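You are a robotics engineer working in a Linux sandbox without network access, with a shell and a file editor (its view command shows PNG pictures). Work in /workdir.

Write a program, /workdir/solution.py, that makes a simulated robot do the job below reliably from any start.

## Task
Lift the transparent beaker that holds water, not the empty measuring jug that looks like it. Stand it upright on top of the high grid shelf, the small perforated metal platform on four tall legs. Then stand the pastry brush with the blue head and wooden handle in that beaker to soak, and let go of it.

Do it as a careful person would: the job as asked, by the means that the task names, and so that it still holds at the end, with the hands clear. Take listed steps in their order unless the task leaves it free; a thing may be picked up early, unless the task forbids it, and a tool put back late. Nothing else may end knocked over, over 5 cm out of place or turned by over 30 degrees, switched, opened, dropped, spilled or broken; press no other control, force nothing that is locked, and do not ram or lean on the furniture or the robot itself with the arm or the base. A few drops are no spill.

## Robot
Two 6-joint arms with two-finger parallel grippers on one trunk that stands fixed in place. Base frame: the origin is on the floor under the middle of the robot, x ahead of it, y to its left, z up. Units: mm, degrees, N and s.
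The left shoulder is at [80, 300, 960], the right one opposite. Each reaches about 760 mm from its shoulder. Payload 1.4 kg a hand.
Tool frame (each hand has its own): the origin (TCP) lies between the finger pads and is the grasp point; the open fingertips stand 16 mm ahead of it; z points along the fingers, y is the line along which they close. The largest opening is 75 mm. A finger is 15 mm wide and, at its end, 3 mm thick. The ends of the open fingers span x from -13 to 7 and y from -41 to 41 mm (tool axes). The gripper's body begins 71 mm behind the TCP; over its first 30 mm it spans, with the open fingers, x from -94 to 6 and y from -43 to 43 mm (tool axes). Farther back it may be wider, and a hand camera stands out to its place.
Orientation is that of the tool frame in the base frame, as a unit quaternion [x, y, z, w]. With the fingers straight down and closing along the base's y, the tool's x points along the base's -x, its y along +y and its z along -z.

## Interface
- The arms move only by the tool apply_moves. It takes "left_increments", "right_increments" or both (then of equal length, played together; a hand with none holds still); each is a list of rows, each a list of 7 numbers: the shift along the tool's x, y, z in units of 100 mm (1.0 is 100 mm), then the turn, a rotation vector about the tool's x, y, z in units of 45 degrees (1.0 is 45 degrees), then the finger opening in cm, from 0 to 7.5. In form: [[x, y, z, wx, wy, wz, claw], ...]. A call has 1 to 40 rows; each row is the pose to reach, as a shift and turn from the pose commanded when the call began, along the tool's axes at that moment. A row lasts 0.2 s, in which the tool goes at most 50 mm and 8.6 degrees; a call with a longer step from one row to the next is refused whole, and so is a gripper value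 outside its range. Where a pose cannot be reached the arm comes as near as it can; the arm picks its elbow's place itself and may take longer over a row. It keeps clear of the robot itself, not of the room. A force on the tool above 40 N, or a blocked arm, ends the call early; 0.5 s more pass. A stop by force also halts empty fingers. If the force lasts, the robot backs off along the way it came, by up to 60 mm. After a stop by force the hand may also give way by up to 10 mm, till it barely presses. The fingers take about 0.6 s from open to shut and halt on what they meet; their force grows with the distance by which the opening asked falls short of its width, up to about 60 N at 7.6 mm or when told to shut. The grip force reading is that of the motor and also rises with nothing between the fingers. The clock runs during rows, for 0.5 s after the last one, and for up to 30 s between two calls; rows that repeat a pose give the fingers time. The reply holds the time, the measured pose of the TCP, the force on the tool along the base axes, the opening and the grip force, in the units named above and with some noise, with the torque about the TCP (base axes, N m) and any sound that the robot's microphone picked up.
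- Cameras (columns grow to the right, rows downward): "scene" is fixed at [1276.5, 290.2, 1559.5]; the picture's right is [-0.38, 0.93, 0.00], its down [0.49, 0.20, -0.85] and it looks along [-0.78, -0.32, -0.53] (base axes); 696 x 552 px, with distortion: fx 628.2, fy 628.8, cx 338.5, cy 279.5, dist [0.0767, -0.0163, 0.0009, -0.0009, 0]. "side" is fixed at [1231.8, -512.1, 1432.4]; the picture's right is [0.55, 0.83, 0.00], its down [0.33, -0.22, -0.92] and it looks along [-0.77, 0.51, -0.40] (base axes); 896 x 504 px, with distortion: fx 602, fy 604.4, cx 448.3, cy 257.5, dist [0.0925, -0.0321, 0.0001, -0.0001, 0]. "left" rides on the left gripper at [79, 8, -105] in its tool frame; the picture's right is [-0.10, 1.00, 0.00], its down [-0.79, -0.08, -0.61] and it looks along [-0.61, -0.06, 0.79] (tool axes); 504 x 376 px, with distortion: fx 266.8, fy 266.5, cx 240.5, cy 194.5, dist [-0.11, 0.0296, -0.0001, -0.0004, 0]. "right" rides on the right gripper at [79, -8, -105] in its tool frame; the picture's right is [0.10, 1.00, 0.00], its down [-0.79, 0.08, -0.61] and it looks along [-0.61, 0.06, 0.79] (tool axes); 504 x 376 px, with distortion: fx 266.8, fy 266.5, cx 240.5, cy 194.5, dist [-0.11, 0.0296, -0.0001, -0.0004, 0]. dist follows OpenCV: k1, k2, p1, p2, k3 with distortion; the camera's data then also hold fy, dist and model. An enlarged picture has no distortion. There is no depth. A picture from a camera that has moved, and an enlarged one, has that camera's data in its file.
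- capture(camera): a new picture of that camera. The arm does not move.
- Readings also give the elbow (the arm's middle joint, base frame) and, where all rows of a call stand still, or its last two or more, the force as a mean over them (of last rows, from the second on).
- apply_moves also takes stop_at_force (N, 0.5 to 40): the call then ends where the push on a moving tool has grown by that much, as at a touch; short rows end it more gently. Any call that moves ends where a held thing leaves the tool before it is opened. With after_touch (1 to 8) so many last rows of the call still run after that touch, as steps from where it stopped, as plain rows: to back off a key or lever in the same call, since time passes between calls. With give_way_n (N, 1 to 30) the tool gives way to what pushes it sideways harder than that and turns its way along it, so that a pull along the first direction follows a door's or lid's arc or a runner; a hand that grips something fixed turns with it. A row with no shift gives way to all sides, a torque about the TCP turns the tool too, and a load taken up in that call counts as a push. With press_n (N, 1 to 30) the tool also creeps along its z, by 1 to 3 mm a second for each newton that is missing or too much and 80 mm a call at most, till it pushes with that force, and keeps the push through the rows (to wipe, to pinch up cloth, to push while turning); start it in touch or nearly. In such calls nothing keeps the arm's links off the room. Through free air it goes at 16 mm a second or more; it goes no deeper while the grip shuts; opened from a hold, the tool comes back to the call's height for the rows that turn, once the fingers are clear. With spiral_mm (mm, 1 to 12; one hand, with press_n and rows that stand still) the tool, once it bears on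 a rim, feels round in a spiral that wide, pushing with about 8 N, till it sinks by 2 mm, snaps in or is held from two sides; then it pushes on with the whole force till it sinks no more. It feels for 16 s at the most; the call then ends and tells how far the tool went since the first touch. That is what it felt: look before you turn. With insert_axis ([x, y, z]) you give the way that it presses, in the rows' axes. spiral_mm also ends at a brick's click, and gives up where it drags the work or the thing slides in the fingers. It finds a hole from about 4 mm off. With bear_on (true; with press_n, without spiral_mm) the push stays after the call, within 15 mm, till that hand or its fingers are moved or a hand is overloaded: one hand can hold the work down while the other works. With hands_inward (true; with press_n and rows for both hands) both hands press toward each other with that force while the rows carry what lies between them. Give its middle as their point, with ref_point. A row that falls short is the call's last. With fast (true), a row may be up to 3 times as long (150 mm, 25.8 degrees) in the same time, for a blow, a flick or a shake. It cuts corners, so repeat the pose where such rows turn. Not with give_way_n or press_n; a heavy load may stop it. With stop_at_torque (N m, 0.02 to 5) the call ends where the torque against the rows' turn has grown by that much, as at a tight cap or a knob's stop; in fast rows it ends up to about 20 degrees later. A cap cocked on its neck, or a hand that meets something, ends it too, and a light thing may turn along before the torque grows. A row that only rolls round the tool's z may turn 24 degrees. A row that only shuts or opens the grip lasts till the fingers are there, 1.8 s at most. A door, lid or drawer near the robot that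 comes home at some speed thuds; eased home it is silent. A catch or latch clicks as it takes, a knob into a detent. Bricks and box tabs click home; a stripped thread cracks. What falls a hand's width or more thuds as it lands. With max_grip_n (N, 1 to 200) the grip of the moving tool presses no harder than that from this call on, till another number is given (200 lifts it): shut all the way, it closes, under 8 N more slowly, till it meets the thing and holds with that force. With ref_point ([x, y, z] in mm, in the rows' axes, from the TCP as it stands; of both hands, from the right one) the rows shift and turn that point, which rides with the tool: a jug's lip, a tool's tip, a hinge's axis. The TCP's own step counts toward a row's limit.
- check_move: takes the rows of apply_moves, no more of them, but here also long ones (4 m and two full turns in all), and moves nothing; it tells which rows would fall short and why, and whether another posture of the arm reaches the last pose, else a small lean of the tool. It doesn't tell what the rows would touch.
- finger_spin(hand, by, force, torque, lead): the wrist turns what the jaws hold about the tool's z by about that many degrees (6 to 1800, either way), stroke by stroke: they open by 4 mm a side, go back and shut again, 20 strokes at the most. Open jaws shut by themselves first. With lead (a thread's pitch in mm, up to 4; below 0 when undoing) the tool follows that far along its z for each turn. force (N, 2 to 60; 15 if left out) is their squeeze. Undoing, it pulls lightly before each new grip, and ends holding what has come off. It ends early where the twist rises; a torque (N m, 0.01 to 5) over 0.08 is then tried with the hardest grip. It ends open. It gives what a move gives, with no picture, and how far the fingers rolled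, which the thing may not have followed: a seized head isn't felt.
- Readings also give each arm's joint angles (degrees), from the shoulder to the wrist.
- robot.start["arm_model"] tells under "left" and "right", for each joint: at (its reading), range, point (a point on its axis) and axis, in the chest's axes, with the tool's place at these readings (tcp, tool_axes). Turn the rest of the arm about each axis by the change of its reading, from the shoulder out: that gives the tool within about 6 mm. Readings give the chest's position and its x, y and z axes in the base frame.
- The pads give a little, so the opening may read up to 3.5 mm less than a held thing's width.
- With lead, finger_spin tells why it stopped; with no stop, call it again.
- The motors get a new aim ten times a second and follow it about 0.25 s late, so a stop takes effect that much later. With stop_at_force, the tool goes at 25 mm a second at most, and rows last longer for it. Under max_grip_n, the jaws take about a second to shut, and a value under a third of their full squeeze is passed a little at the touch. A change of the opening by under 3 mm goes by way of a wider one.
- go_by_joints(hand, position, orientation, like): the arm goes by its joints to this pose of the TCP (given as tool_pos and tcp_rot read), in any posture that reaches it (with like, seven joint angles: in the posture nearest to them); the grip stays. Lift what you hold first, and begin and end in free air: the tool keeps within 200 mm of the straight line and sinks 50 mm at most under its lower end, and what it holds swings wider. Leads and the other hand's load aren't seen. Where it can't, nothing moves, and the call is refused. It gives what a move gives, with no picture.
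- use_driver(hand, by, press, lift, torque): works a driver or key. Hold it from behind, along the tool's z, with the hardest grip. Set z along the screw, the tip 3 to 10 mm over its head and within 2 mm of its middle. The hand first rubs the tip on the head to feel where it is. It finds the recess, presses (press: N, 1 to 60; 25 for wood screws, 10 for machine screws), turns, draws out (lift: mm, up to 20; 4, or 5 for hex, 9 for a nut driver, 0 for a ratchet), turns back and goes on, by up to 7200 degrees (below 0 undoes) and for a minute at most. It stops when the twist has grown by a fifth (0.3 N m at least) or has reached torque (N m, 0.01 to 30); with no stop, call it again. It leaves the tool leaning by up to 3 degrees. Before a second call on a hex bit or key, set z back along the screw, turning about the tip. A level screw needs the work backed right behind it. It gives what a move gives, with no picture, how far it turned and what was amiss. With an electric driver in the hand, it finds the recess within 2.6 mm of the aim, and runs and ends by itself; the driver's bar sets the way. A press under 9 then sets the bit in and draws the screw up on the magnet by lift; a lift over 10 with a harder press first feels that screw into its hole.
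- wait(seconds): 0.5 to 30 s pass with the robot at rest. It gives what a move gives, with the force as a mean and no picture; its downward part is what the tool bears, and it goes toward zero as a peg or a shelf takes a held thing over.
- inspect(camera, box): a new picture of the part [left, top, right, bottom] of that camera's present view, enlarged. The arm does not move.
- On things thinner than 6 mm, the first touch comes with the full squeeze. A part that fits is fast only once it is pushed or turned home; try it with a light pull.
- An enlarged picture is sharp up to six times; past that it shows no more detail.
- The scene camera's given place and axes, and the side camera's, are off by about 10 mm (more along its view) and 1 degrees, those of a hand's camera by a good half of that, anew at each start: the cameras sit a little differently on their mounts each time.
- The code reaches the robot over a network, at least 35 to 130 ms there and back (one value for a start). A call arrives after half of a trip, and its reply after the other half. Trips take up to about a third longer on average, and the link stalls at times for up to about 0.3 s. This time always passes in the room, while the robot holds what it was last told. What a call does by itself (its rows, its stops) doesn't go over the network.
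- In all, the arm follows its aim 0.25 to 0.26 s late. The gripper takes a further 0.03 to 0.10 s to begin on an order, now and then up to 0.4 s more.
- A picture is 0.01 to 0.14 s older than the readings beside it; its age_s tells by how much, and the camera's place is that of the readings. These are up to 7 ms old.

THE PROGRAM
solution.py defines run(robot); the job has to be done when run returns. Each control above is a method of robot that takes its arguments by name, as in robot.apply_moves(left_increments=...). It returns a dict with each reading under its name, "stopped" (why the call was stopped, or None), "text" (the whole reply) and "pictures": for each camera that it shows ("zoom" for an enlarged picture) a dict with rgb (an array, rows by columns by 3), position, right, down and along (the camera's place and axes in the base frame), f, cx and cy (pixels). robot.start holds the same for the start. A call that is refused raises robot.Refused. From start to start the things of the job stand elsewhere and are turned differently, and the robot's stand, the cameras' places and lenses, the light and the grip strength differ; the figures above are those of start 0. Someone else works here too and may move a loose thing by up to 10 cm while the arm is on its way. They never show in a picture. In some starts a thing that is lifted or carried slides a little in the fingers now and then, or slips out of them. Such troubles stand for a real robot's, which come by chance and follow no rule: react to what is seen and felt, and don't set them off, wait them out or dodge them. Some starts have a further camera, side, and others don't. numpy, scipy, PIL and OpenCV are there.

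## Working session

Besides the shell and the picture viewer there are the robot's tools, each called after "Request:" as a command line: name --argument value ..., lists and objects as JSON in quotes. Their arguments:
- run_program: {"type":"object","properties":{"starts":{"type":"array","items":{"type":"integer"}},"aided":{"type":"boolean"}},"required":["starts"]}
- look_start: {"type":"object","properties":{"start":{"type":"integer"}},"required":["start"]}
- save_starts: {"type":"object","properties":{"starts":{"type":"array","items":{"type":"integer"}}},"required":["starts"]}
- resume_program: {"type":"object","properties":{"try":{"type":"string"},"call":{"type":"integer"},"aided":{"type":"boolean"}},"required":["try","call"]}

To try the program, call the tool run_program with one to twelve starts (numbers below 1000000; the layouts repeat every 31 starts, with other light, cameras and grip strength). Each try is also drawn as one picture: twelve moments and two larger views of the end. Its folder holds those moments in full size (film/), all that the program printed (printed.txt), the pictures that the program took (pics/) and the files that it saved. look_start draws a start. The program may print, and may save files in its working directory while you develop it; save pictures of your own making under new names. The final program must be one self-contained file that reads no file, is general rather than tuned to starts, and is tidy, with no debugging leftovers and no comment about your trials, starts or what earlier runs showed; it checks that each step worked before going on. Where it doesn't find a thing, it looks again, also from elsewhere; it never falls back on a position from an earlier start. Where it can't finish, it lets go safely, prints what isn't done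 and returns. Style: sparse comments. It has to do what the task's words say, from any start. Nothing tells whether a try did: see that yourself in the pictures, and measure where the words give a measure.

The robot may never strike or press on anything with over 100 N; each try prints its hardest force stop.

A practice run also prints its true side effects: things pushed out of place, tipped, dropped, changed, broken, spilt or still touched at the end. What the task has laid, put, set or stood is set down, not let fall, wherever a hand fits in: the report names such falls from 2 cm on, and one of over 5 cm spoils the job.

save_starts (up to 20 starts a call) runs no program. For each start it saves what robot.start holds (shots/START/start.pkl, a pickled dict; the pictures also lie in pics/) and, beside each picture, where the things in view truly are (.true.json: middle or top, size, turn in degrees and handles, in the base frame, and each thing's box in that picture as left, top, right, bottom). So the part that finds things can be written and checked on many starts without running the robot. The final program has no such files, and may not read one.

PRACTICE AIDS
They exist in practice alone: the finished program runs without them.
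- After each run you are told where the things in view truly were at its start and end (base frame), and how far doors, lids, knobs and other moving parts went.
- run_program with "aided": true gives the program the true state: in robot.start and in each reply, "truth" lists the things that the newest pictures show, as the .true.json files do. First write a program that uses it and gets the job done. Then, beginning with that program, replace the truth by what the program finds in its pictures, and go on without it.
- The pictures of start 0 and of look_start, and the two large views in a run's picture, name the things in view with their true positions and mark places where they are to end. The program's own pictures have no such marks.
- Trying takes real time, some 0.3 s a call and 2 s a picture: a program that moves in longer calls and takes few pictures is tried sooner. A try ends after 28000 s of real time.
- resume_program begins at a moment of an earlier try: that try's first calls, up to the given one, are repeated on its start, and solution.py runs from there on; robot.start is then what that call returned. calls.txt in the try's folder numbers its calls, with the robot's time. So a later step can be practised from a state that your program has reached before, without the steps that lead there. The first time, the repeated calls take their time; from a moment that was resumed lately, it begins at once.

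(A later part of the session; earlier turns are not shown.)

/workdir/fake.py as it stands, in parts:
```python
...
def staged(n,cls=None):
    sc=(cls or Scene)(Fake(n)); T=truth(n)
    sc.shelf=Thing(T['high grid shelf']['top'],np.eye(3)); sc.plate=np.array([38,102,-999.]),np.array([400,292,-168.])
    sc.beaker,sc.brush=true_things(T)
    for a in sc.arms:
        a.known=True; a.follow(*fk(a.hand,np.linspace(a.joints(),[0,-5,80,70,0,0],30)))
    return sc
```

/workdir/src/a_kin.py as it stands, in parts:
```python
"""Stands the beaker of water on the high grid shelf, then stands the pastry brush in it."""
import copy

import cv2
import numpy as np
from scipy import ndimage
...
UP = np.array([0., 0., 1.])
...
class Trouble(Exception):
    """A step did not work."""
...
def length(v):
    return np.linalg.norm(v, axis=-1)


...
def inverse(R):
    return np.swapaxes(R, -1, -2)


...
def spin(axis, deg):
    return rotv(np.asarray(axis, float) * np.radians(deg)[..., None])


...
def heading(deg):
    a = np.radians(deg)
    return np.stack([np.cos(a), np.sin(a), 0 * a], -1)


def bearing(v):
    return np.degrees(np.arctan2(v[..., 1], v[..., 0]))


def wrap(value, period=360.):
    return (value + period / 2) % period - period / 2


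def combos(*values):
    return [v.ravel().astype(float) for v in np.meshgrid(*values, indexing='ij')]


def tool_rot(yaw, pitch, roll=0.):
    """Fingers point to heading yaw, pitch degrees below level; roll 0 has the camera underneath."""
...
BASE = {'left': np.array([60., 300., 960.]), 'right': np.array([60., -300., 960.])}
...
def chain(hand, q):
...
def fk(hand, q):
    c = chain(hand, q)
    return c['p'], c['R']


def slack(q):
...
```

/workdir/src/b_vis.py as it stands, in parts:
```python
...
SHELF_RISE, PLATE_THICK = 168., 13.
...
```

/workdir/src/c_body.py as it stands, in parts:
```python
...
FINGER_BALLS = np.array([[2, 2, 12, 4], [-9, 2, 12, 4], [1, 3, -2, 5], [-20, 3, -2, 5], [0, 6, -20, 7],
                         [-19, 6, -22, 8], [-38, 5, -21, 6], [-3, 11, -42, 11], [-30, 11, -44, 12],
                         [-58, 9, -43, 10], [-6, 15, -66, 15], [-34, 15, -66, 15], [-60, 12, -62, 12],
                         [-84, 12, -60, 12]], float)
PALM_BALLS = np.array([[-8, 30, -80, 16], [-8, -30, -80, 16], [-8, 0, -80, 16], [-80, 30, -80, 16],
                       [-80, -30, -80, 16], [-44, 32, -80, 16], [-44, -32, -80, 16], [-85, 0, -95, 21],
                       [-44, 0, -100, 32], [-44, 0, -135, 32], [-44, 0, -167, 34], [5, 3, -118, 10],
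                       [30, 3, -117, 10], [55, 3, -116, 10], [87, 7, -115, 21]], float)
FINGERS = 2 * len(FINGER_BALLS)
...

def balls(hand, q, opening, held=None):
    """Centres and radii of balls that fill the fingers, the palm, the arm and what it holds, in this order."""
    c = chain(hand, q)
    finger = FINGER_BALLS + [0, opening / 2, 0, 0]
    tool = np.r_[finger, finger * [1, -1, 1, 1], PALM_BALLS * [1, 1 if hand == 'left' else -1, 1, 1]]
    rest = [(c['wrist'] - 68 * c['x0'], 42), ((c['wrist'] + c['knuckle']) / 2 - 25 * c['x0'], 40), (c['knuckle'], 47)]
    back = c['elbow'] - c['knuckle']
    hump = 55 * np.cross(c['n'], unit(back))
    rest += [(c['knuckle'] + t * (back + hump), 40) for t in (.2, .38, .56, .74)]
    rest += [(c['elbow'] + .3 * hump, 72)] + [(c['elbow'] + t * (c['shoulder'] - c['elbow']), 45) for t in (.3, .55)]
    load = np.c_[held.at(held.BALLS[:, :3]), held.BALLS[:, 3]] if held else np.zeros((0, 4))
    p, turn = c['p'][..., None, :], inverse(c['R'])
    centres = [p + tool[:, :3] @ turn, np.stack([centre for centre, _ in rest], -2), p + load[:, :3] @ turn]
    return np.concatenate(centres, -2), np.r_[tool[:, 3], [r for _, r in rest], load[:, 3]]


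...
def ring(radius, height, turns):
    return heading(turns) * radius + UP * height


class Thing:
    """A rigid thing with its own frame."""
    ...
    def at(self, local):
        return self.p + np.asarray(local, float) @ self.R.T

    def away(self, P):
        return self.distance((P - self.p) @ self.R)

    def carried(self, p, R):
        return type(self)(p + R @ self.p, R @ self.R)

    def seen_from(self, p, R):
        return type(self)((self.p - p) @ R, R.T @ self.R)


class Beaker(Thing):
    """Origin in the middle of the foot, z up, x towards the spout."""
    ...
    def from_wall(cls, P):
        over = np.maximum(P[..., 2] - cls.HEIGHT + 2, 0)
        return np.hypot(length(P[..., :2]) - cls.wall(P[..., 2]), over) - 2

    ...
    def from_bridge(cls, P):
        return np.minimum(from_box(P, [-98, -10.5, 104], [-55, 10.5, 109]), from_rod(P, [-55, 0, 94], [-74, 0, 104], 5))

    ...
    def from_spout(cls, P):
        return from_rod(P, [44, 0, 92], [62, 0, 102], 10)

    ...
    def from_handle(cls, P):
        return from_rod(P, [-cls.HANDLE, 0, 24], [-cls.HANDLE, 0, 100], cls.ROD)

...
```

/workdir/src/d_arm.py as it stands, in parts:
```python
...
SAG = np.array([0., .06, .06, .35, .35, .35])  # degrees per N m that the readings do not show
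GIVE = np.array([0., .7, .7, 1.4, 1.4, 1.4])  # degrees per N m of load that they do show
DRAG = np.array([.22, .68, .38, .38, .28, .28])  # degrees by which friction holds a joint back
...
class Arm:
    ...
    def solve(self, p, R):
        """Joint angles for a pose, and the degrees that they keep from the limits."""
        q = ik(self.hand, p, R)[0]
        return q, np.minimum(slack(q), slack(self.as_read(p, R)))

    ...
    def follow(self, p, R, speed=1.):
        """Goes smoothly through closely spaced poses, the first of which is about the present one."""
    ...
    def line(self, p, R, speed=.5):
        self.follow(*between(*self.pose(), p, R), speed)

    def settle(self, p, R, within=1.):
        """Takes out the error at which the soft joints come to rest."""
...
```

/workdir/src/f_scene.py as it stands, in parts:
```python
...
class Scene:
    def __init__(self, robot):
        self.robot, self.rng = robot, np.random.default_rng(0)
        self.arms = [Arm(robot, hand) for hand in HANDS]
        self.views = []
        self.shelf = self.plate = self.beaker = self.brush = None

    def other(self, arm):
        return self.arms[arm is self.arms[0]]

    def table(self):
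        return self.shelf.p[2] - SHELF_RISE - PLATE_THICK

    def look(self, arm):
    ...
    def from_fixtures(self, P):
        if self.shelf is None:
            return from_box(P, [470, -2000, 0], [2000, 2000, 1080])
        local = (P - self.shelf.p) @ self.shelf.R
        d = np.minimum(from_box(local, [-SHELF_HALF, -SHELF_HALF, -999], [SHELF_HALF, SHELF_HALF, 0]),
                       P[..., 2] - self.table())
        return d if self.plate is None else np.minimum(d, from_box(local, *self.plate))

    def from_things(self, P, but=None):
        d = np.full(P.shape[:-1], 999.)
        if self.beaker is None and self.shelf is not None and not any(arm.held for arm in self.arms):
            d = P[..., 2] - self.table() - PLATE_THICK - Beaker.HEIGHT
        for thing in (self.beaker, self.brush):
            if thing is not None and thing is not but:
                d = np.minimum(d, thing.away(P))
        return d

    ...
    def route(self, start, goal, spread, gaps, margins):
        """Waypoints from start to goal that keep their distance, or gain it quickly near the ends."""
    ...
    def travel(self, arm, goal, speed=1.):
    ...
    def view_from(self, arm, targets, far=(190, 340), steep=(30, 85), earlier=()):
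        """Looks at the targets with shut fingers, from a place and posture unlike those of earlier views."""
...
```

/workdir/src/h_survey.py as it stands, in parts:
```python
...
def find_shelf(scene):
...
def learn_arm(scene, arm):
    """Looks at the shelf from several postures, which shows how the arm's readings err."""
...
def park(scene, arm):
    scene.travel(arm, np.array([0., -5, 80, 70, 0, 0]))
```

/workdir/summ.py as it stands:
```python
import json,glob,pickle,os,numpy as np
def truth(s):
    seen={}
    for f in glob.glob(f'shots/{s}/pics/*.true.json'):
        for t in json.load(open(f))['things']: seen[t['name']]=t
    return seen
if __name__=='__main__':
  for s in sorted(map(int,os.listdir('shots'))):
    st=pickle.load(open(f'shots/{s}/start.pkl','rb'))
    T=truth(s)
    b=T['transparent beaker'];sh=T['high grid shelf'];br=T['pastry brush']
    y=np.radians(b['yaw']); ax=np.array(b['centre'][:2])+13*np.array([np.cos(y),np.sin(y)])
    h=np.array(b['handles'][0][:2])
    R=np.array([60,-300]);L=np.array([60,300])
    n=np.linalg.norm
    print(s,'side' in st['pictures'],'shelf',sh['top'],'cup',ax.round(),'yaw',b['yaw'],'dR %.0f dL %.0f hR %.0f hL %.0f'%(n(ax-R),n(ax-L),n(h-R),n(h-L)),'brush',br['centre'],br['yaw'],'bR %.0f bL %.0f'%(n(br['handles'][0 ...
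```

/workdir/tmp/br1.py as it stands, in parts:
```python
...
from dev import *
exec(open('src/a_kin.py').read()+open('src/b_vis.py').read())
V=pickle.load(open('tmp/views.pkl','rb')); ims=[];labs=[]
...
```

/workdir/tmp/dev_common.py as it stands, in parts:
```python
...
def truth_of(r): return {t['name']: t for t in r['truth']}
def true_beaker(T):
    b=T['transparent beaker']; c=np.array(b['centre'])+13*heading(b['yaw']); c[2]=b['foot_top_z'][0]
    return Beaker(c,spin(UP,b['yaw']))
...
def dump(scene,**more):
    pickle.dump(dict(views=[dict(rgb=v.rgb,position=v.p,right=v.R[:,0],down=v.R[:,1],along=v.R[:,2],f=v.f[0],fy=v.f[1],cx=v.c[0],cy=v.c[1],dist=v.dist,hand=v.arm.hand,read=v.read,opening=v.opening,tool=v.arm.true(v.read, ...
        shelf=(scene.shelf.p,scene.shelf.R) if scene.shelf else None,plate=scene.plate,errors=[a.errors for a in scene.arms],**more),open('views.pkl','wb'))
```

```bash
cd /workdir && python3 - <<'E'
s=open('src/d_arm.py').read()
s=s.replace("GIVE = np.array([0., .7, .7, 1.4, 1.4, 1.4])","GIVE = np.array([0., .66, .66, 3.8, 3.8, 3.8])")
open('src/d_arm.py','w').write(s)
s=open('src/c_body.py').read()
s=s.replace('''def balls(hand, q, opening, held=None):''','''def tool_balls(hand, opening):
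    finger = FINGER_BALLS + [0, opening / 2, 0, 0]
    return np.r_[finger, finger * [1, -1, 1, 1], PALM_BALLS * [1, 1 if hand == 'left' else -1, 1, 1]]


def balls(hand, q, opening, held=None):''')
s=s.replace('''    c = chain(hand, q)
    finger = FINGER_BALLS + [0, opening / 2, 0, 0]
    tool = np.r_[finger, finger * [1, -1, 1, 1], PALM_BALLS * [1, 1 if hand == 'left' else -1, 1, 1]]
''','''    c, tool = chain(hand, q), tool_balls(hand, opening)
''')
open('src/c_body.py','w').write(s)
s=open('src/f_scene.py').read()
s=s.replace('''        d = np.full(P.shape[:-1], 999.)
        if self.beaker is None and self.shelf is not None and not any(arm.held for arm in self.arms):
            d = P[..., 2] - self.table() - PLATE_THICK - Beaker.HEIGHT
''','''        d = P[..., 2] - (self.table() + self.unseen if self.shelf else 0)
''')
s=s.replace("        self.shelf = self.plate = self.beaker = self.brush = None\n","        self.shelf = self.plate = self.beaker = self.brush = None\n        self.unseen = PLATE_THICK + Beaker.HEIGHT  # how tall the things are whose places aren't known\n")
open('src/f_scene.py','w').write(s)
s=open('src/a_kin.py').read()
s=s.replace("import copy\n\n","import copy\nfrom types import SimpleNamespace\n\n")
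open('src/a_kin.py','w').write(s)
E
cat > src/k_beaker.py <<'E'


# ---------------------------------------------------------------- moving the beaker

FIRM = 4.  # the least merit of a grip that may carry the beaker to the shelf


def handle_grips():
    turn, pitch, height = combos(np.arange(-97.5, 98, 7.5), [5, 10, 15, 20, 25, 30], [62, 70, 78, 86])
    p, R = np.c_[0 * height - Beaker.HANDLE, 0 * height, height], tool_rot(turn, pitch)
    tool = tool_balls('right', 34.)
    P = p[:, None] + tool[:, :3] @ inverse(R)
    gap = np.minimum(Beaker.from_wall(P) - 4, Beaker.from_bridge(P)) - tool[:, 3]
    ok = (gap[:, :FINGERS].min(1) > 0) & (gap[:, FINGERS:].min(1) > 6)
    merit = 10 - np.abs(turn) / 40 - np.abs(pitch - 18) / 20 - np.abs(height - 70) / 16
    return SimpleNamespace(p=p[ok], R=R[ok], merit=merit[ok], back=(12 * UP - 65 * heading(turn))[ok], opening=34.)


def rim_grips():
    """One finger dips inside and the two pinch the wall; the flatter the hand, the farther it reaches."""
    place, way, pitch = combos(np.arange(0, 360, 5), [-1, 1], [7, 10, 12.5, 15, 17.5, 20, 22.5, 25, 30])
    along, depth = heading(place + 90 * way), np.minimum(42 * np.tan(np.radians(pitch)), 23)[:, None]
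    R = spin(heading(place + 90), 6.2) @ tool_rot(place + 90 * way, pitch)
    p = ring(52.5, Beaker.HEIGHT - depth, place) + 15 * along - R @ [6, 0, 16]
    tool = tool_balls('right', 24.)
    P = p[:, None] + tool[:, :3] @ inverse(R)
    gap = np.min([Beaker.from_spout(P), Beaker.from_bridge(P), Beaker.from_handle(P)], 0) - tool[:, 3]
    ok = (gap.min(1) > 3) & ((Beaker.from_wall(P) - tool[:, 3])[:, FINGERS:].min(1) > 6)
    merit = np.interp(pitch, [7, 15, 20, 25, 30], [0, 3, 5, 6.5, 7]) - np.maximum(8 - gap.min(1), 0) / 10
    return SimpleNamespace(p=p[ok], R=R[ok], merit=merit[ok], back=((depth + 20) * UP - 28 * along)[ok], opening=24.)


def comfort(scene, arm, p, R, opening, held=None, but=None):
    """Rates poses by their room to joint limits and obstacles: 0 is ample, -inf is not possible."""
    q, free = arm.solve(p, R)
    out, ok = np.full(free.shape, -np.inf), free > 0
    gap = scene.gaps(arm, q[ok], opening, held, but, alone=True).min(-1)
    out[ok] = np.where(gap > 7, np.minimum(gap - 20, 0) / 13 + np.minimum(free[ok] - 10, 0) / 10, -np.inf)
    return out


def ranked_grips(scene, beaker):
    """The grips that can be taken on a beaker standing there, the best first."""
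    found = []
    for arm in scene.arms:
        for kind in (handle_grips(), rim_grips()):
            p, R = beaker.at(kind.p), beaker.R @ kind.R
            ease = np.min([comfort(scene, arm, p + share * kind.back @ beaker.R.T, R, kind.opening, but=scene.beaker)
                           for share in (0, 1)], 0)
            found += [SimpleNamespace(arm=arm, p=kind.p[k], R=kind.R[k], back=kind.back[k], opening=kind.opening,
                                      merit=kind.merit[k], score=kind.merit[k] + ease[k])
                      for k in np.flatnonzero(ease > -np.inf)]
    return sorted(found, key=lambda grip: -grip.score)


def stands(scene, grip, feet, turns, hover):
    """Rates places where this grip could set the beaker down and leave it."""
    R = spin(UP, turns)
    return np.min([comfort(scene, grip.arm, feet + R @ (grip.p + step), R @ grip.R, grip.opening, but=scene.beaker)
                   for step in (0 * UP, hover * UP, grip.back)], 0)


def shelf_stand(scene, grip):
    turns, nearer = combos(np.arange(0, 360, 5), [0, 12])
    feet = scene.shelf.p + nearer[:, None] * heading(bearing(BASE[grip.arm.hand] - scene.shelf.p))
    ease = stands(scene, grip, feet, turns, 40) - nearer / 8
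    swing = np.abs(grip.arm.solve(feet + spin(UP, turns) @ grip.p, spin(UP, turns) @ grip.R)[0][:, 4])
    k = np.argmax(ease - swing / 100)
    return Beaker(feet[k], spin(UP, turns[k])), ease[k]


def plan_shelving(scene, beaker):
    """The best firm grip together with a stand on the shelf, or None."""
    best, score = None, -np.inf
    grips = [grip for grip in ranked_grips(scene, beaker) if grip.merit >= FIRM]
    for arm in scene.arms:
        for grip in [grip for grip in grips if grip.arm is arm][:120]:
            if grip.score > score:
                stand, ease = shelf_stand(scene, grip)
                if grip.score + ease > score:
                    best, score = (grip, stand), grip.score + ease
    return best


def plan_shift(scene):
    """A grip that only just reaches, and a stand nearby from which a firm one can take over."""
    beaker = scene.beaker
    x, y, turns = combos(np.arange(-90, 1, 15), np.arange(-60, 61, 15), np.arange(-45, 46, 15))
    feet, turns = beaker.p + np.c_[x, y, 0 * x], turns + bearing(beaker.R[:, 0])
    P = feet[:, None] + (Beaker.BALLS[:, :3] + 30 * UP) @ inverse(spin(UP, turns))
    ok = (scene.from_fixtures(P) - Beaker.BALLS[:, 3]).min(1) > 25
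    ok &= scene.from_fixtures(feet[:, None] + ring(36, -2, np.arange(0, 360, 45))).max(1) < 0
    feet, turns = feet[ok], turns[ok]
    nearest = min(BASE.values(), key=lambda base: length(base - scene.shelf.p))
    far = np.minimum(length(feet - nearest), length(feet - .8 * Beaker.HANDLE * heading(turns) - nearest))
    fallback = None
    for grip in ranked_grips(scene, beaker)[:6]:
        rating = 10 * stands(scene, grip, feet, turns, 15) - far - length(feet - beaker.p) / 4
        for k in np.argsort(-rating)[:60:6]:
            if rating[k] > -np.inf:
                plan = grip, Beaker(feet[k], spin(UP, turns[k]))
                if plan_shelving(scene, plan[1]):
                    return plan
                fallback = fallback or plan
    return fallback


def carry(scene, arm, stand, lift):
    """Lifts the held beaker and takes it, upright, to that height above its new stand."""
    hand = Thing(*arm.pose()).seen_from(*vars(arm.held.carried(*arm.pose())).values())

    def poses(states):
        R = spin(UP, states[..., 3])
        return states[..., :3] + R @ hand.p, R @ hand.R

    def gaps(states):
        q, free = arm.solve(*poses(states))
        return np.minimum(scene.gaps(arm, q, arm.opening, arm.held).min(-1), np.where(free < -.5, -999, 20 + 6 * free))

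    now = arm.held.carried(*arm.pose())
    start = np.r_[now.p, bearing(now.R[:, 0])]
    goal = np.r_[stand.p + lift * UP, start[3] + wrap(bearing(stand.R[:, 0]) - start[3])]
    raised = start + np.r_[min(lift, 25) * (UP + .4 * heading(bearing(BASE[arm.hand] - now.p))), 0]
    way = scene.route(raised, goal, np.array([70., 70, 70, 25]), gaps, (40, 25, 12) if lift > 20 else (10,))
    if way is None:
        raise Trouble('no free way for the beaker')
    arm.follow(*poses(np.linspace(start, raised, 30)), .2)
    arm.settle(*poses(raised), 4.)
    scene.note('raised')
    for a, b in zip(way, way[1:]):
        arm.follow(*poses(np.linspace(a, b, 40)), .5)
    arm.settle(*poses(goal), 3.)
    scene.note('hover')
    return poses(goal - [0, 0, lift, 0])


def set_down(scene, arm, p, R, grip):
    """Lowers the beaker till its stand bears it, lets go and backs away."""
    arm.line(p, R, .15)
    scene.note('down')
    held, arm.held, arm.trim = arm.held, None, np.zeros(6)
    arm.line(p - 4 * UP, R, .05)
    scene.note('borne')
    scene.beaker = held.carried(p, R)
    arm.line(arm.pose()[0] * UP + p * [1, 1, 0], R, .1)
    arm.grip(grip.opening)
    scene.note('open')
    arm.line(p + scene.beaker.R @ grip.back, R, .3)


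def take_beaker(scene, grip):
    arm = grip.arm

    def pose(share):
        return scene.beaker.at(grip.p + share * grip.back), scene.beaker.R @ grip.R

    arm.grip(grip.opening)
    scene.travel(arm, arm.solve(*pose(1))[0])
    arm.settle(*pose(1), 2.)
    check_beaker(scene, arm)
    arm.line(*pose(.1), .3)
    arm.settle(*pose(0))
    check_beaker(scene, arm)
    arm.grip(0.)
    scene.note('shut')
    if not 1.2 < arm.opening < grip.opening - 9:
        raise Trouble('the fingers did not get the beaker')
    arm.held, scene.beaker = scene.beaker.seen_from(*pose(0)), None


def shelve_beaker(scene):
    for _ in range(7):
        find_beaker(scene)
        if abs(scene.beaker.p[2] - scene.shelf.p[2]) < 10:
            return
        plan = plan_shelving(scene, scene.beaker)
        lift = 40 if plan else 12
        plan = plan or plan_shift(scene)
        if plan is None:
            raise Trouble('the beaker is out of reach')
        grip, stand = plan
        arm = grip.arm
        print('plan',arm.hand,grip.opening,grip.p,round(np.degrees(np.arcsin(-grip.R[2,2]))),round(bearing(grip.R[:,2])),round(grip.merit,1),round(grip.score,1),stand.p,round(bearing(stand.R[:,0])))
        park(scene, scene.other(arm))
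        try:
            take_beaker(scene, grip)
            set_down(scene, arm, *carry(scene, arm, stand, lift), grip)
        except Trouble as trouble:
            print(trouble)
            scene.note('trouble')
            arm.held = None
            arm.grip(grip.opening)
            p, R = arm.pose()
            arm.line(p + R @ grip.R.T @ grip.back, R, .3)
    raise Trouble('the beaker could not be put on the shelf')
E
cat > tmp/test_cup.py <<'E'
def note(sc,tag):
    r=sc.robot.capture(camera='scene'); sc.T.update(truth_of(r)); b=sc.T['transparent beaker']; print('   ',tag,*[b[k] for k in ('yaw','tilt')],sc.T.get('beaker',{}).get('top'),end=' ')
    for arm in sc.arms:
        if arm.held: print('thinks',arm.held.carried(*arm.pose()).at([0,0,4])-sc.off,'open',arm.opening,'trim',arm.trim,end='')
        elif arm.read[1]>5 and tag!='find': print('tcp',arm.pose()[0]-sc.off,'open',arm.opening,end='')
    print(flush=True)
    for arm in sc.arms:
        if arm.held and tag in('raised','hover'): v=sc.look(arm); v.tag=tag; v.T=dict(sc.T)
Scene.note=note
def find_beaker(sc):
    n=len(sc.views); sc.note('find'); c=true_beaker(sc.T); c.p+=sc.off; sc.beaker=c; sc.unseen=12.
    own=[]
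    for arm in sc.arms[::-1]:
        v=sc.view_from(arm,c.at(np.r_[ring(60,110,np.arange(0,360,60)),[[0,0,0],[-90,0,20],[-90,0,110]]]),far=(190,330),steep=(20,70),earlier=own)
        if v: own.append(v); v.tag='find'; v.T=dict(sc.T)
    sc.note('find'); c=true_beaker(sc.T); c.p+=sc.off; sc.beaker=c
def check_beaker(sc,arm):
    v=sc.look(arm); v.tag='check'; v.T=dict(sc.T)
def run(robot):
    sc=Scene(robot); sc.T=T=truth_of(robot.start)
    find_shelf(sc)
    for arm in sc.arms[::-1]:
        learn_arm(sc,arm); park(sc,arm)
    sc.off=sc.shelf.p-T['high grid shelf']['top']; print('off',sc.off,len(sc.views))
    try: shelve_beaker(sc)
    finally: dump(sc,T=T,off=sc.off)
E
cat > tmp/pl1.py <<'E'
import sys; sys.path.insert(0,'.')
from fake import *
Scene.note=lambda *a:None
def check_beaker(*a): pass
import fake; fake.check_beaker=check_beaker
for n in map(int,sys.argv[1:]) if sys.argv[1:] else range(31):
    sc=staged(n); sc.brush=None; sc.unseen=12.
    for k in range(3):
        t=time.time(); plan=plan_shelving(sc,sc.beaker); lift=40 if plan else 12; plan=plan or plan_shift(sc)
        if not plan: print(n,'NONE'); break
        grip,stand=plan; arm=grip.arm; q=arm.solve(sc.beaker.at(grip.p),sc.beaker.R@grip.R)[0]
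        print(n,'shelf' if lift==40 else 'SHIFT',arm.hand,grip.opening,'pitch',round(np.degrees(np.arcsin(-grip.R[2,2]))),'turn',round(bearing(grip.R[:,2])),'h',round(grip.p[2]),round(grip.merit,1),round(grip.score,1),'q3',round(q[2]),stand.p,round(bearing(stand.R[:,0])),'t %.1f'%(time.time()-t),end=' ')
        try:
            park(sc,sc.other(arm)); g=arm.grip; arm.grip=lambda o,g=g:g(o or 6.); take_beaker(sc,grip); set_down(sc,arm,*carry(sc,arm,stand,lift),grip); print('ok %.1f'%(time.time()-t))
        except Trouble as e: print('!!',e); break
        if lift==40: break
E
time python3 tmp/pl1.py
```

```text
0 shelf right 34.0 pitch 25 turn 0 h 70 9.6 9.6 q3 49 [ 631. -252. 1041.] 5 t 0.1 ok 1.5
1 shelf right 24.0 pitch 30 turn -164 h 100 7.0 7.0 q3 43 [ 581. -252. 1041.] 175 t 0.1 ok 1.9
2 SHIFT right 24.0 pitch 12 turn -56 h 110 1.9 0.9 q3 28 [714.8 -58.  873. ] 61 t 0.2 ok 0.7
2 shelf right 24.0 pitch 25 turn -38 h 103 6.5 6.5 q3 40 [ 631. -252. 1041.] 50 t 0.1 !! no free way for the beaker
3 shelf left 34.0 pitch 20 turn 38 h 78 8.5 8.1 q3 41 [ 581. -152. 1041.] -75 t 0.1 ok 1.6
4 shelf right 34.0 pitch 25 turn 0 h 70 9.6 9.6 q3 52 [ 631. -202. 1041.] 10 t 0.4 ok 1.8
5 shelf right 34.0 pitch 20 turn -60 h 70 8.4 7.4 q3 86 [ 581. -252. 1041.] 55 t 0.1 ok 0.7
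6 shelf right 34.0 pitch 25 turn 38 h 70 8.7 8.7 q3 38 [ 631. -202. 1041.] -25 t 0.4 ok 1.7
7 shelf left 34.0 pitch 25 turn 0 h 70 9.6 9.6 q3 84 [ 581. -152. 1041.] -40 t 0.1 ok 0.5
8 shelf right 24.0 pitch 25 turn -138 h 103 6.4 5.6 q3 29 [ 631. -202. 1041.] 165 t 0.1 ok 1.6
9 SHIFT left 24.0 pitch 20 turn 138 h 106 5.0 4.5 q3 31 [658.6  12.2 873. ] -173 t 0.7 ok 0.8
9 shelf right 24.0 pitch 30 turn -159 h 100 7.0 6.9 q3 42 [ 581. -152. 1041.] 180 t 0.5 !! no free way for the beaker
10 shelf right 34.0 pitch 25 turn 0 h 70 9.6 9.6 q3 62 [ 581. -252. 1041.] 5 t 0.5 ok 1.9
11 shelf right 34.0 pitch 25 turn 7 h 70 9.5 9.4 q3 46 [ 581. -202. 1041.] 5 t 0.4 ok 1.6
12 shelf right 34.0 pitch 25 turn 0 h 70 9.6 9.6 q3 57 [ 581. -152. 1041.] 15 t 0.1 ok 1.5
13 shelf right 34.0 pitch 25 turn 0 h 70 9.6 9.6 q3 73 [ 581. -202. 1041.] 10 t 0.4 ok 1.1
14 shelf right 34.0 pitch 25 turn 0 h 70 9.6 9.6 q3 66 [ 631. -252. 1041.] 5 t 0.3 ok 2.0
15 shelf right 34.0 pitch 25 turn 15 h 70 9.3 9.3 q3 48 [ 581. -202. 1041.] 0 t 0.4 ok 2.0
16 shelf right 24.0 pitch 30 turn 116 h 100 6.6 5.8 q3 47 [ 581. -252. 1041.] -105 t 0.1 ok 0.8
17 shelf right 34.0 pitch 25 turn 0 h 70 9.6 9.6 q3 73 [ 581. -202. 1041.] 10 t 0.4 ok 1.2
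18 SHIFT right 24.0 pitch 7 turn -114 h 113 -0.5 -1.7 q3 33 [719.4   0.5 873. ] 91 t 0.3 ok 0.9
18 shelf right 24.0 pitch 22 turn -48 h 104 5.7 5.1 q3 31 [ 631. -202. 1041.] 65 t 0.2 !! no free way for the beaker
19 shelf right 34.0 pitch 25 turn 0 h 70 9.6 9.6 q3 88 [ 581. -252. 1041.] 5 t 0.3 ok 1.7
20 shelf right 24.0 pitch 30 turn 149 h 100 7.0 7.0 q3 45 [ 581. -252. 1041.] -150 t 0.2 ok 0.9
21 shelf right 24.0 pitch 25 turn 48 h 103 6.3 5.3 q3 52 [ 581. -252. 1041.] -50 t 0.2 ok 2.1
22 shelf right 34.0 pitch 25 turn 0 h 70 9.6 9.6 q3 52 [ 631. -202. 1041.] 10 t 0.5 ok 2.0
23 shelf right 24.0 pitch 22 turn 132 h 104 5.8 5.2 q3 31 [ 631. -252. 1041.] -120 t 0.1 ok 0.8
24 shelf right 34.0 pitch 25 turn 0 h 70 9.6 9.6 q3 69 [ 581. -202. 1041.] 10 t 0.3 ok 1.6
25 shelf right 24.0 pitch 30 turn -149 h 100 7.0 6.9 q3 36 [ 581. -202. 1041.] 165 t 0.4 ok 1.1
26 shelf right 24.0 pitch 25 turn 177 h 103 6.5 6.3 q3 38 [ 581. -202. 1041.] -160 t 0.1 ok 1.8
27 shelf right 34.0 pitch 25 turn -23 h 70 9.1 8.9 q3 85 [ 581. -252. 1041.] 25 t 0.1 ok 1.5
28 shelf right 34.0 pitch 20 turn 0 h 70 9.9 8.4 q3 31 [ 631. -152. 1041.] 15 t 0.2 ok 1.1
29 shelf right 24.0 pitch 30 turn -134 h 100 7.0 7.0 q3 41 [ 581. -202. 1041.] 150 t 0.4 ok 1.1
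30 shelf right 24.0 pitch 22 turn -177 h 104 5.8 5.8 q3 38 [ 581. -202. 1041.] 180 t 0.4 ok 2.8
real	0m53.942s
user	0m52.237s
sys	0m1.149s
```

```bash
cd /workdir && cat > tmp/pl2.py <<'E'
import sys; sys.path.insert(0,'.')
from fake import *
import fake
Scene.note=lambda *a:None
fake.check_beaker=lambda *a:None
old=Scene.route
def route(s,start,goal,spread,gaps,margins):
    w=old(s,start,goal,spread,gaps,margins)
    if w is None:
        print('start',start,'goal',goal,gaps(np.array([start,goal]))); print(gaps(np.linspace(start,goal,20)))
        for d in np.eye(4)*[30,30,30,15]: print(d,gaps(np.array([start+d,start-d,goal+d,goal-d])))
    return w
Scene.route=route
for n in (2,9,18):
    sc=staged(n); sc.brush=None; sc.unseen=12.
    for k in range(2):
        plan=plan_shelving(sc,sc.beaker); lift=40 if plan else 12; grip,stand=plan or plan_shift(sc); arm=grip.arm
        try:
            park(sc,sc.other(arm)); g=arm.grip; arm.grip=lambda o,g=g:g(o or 6.); take_beaker(sc,grip); set_down(sc,arm,*carry(sc,arm,stand,lift),grip)
        except Trouble as e: print('!!',e); break
E
python3 tmp/pl2.py
```

```text
start [704.3 -66.  885.1  61.3] goal [ 631. -252. 1081.   50.] [12.1 40. ]
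[ 12.1  13.8   4.5  -4.9 -14.2 -21.5 -30.8 -40.1 -49.4 -45.1 -36.7 -41.5 -32.2 -21.9 -11.6  -1.3   9.1  19.4  29.7  40. ]
[30.  0.  0.  0.] [-999.    12.1 -999.    40. ]
[ 0. 30.  0.  0.] [12.1 -6.8 40.  40. ]
[ 0.  0. 30.  0.] [  23.2  -17.9 -999.    10. ]
[ 0.  0.  0. 15.] [  12.1 -999.    40.  -999. ]
!! no free way for the beaker
start [ 649.9   -0.4  886.  -173.5] goal [ 581. -152. 1081. -180.] [13. 40.]
[ 13.   10.9   2.9  -5.1 -13.1 -21.1 -21.3 -29.2 -37.2 -45.2 -48.1 -42.1 -31.8 -21.6 -11.3  -1.    9.2  19.5  29.7  40. ]
[30.  0.  0.  0.] [-999.   13. -999.   40.]
[ 0. 30.  0.  0.] [  13.   -11.1 -999.    40. ]
[ 0.  0. 30.  0.] [  18.9  -17.  -999.    10. ]
[ 0.  0.  0. 15.] [ -15.1 -999.    40.  -999. ]
!! no free way for the beaker
start [709.2  -8.3 884.3  91.2] goal [ 631. -202. 1081.   65.] [11.3 40. ]
[ 11.3  10.   -0.1 -10.3 -20.3 -28.3 -38.3 -48.2 -54.5 -45.5 -35.2 -37.5 -32.5 -22.1 -11.8  -1.4   8.9  19.3  29.6  40. ]
[30.  0.  0.  0.] [-999.    11.3 -999.    40. ]
[ 0. 30.  0.  0.] [-999.    -6.8   40.    40. ]
[ 0.  0. 30.  0.] [  20.5  -18.7 -999.    10. ]
[ 0.  0.  0. 15.] [  -2.7   11.3   40.  -999. ]
!! no free way for the beaker
```

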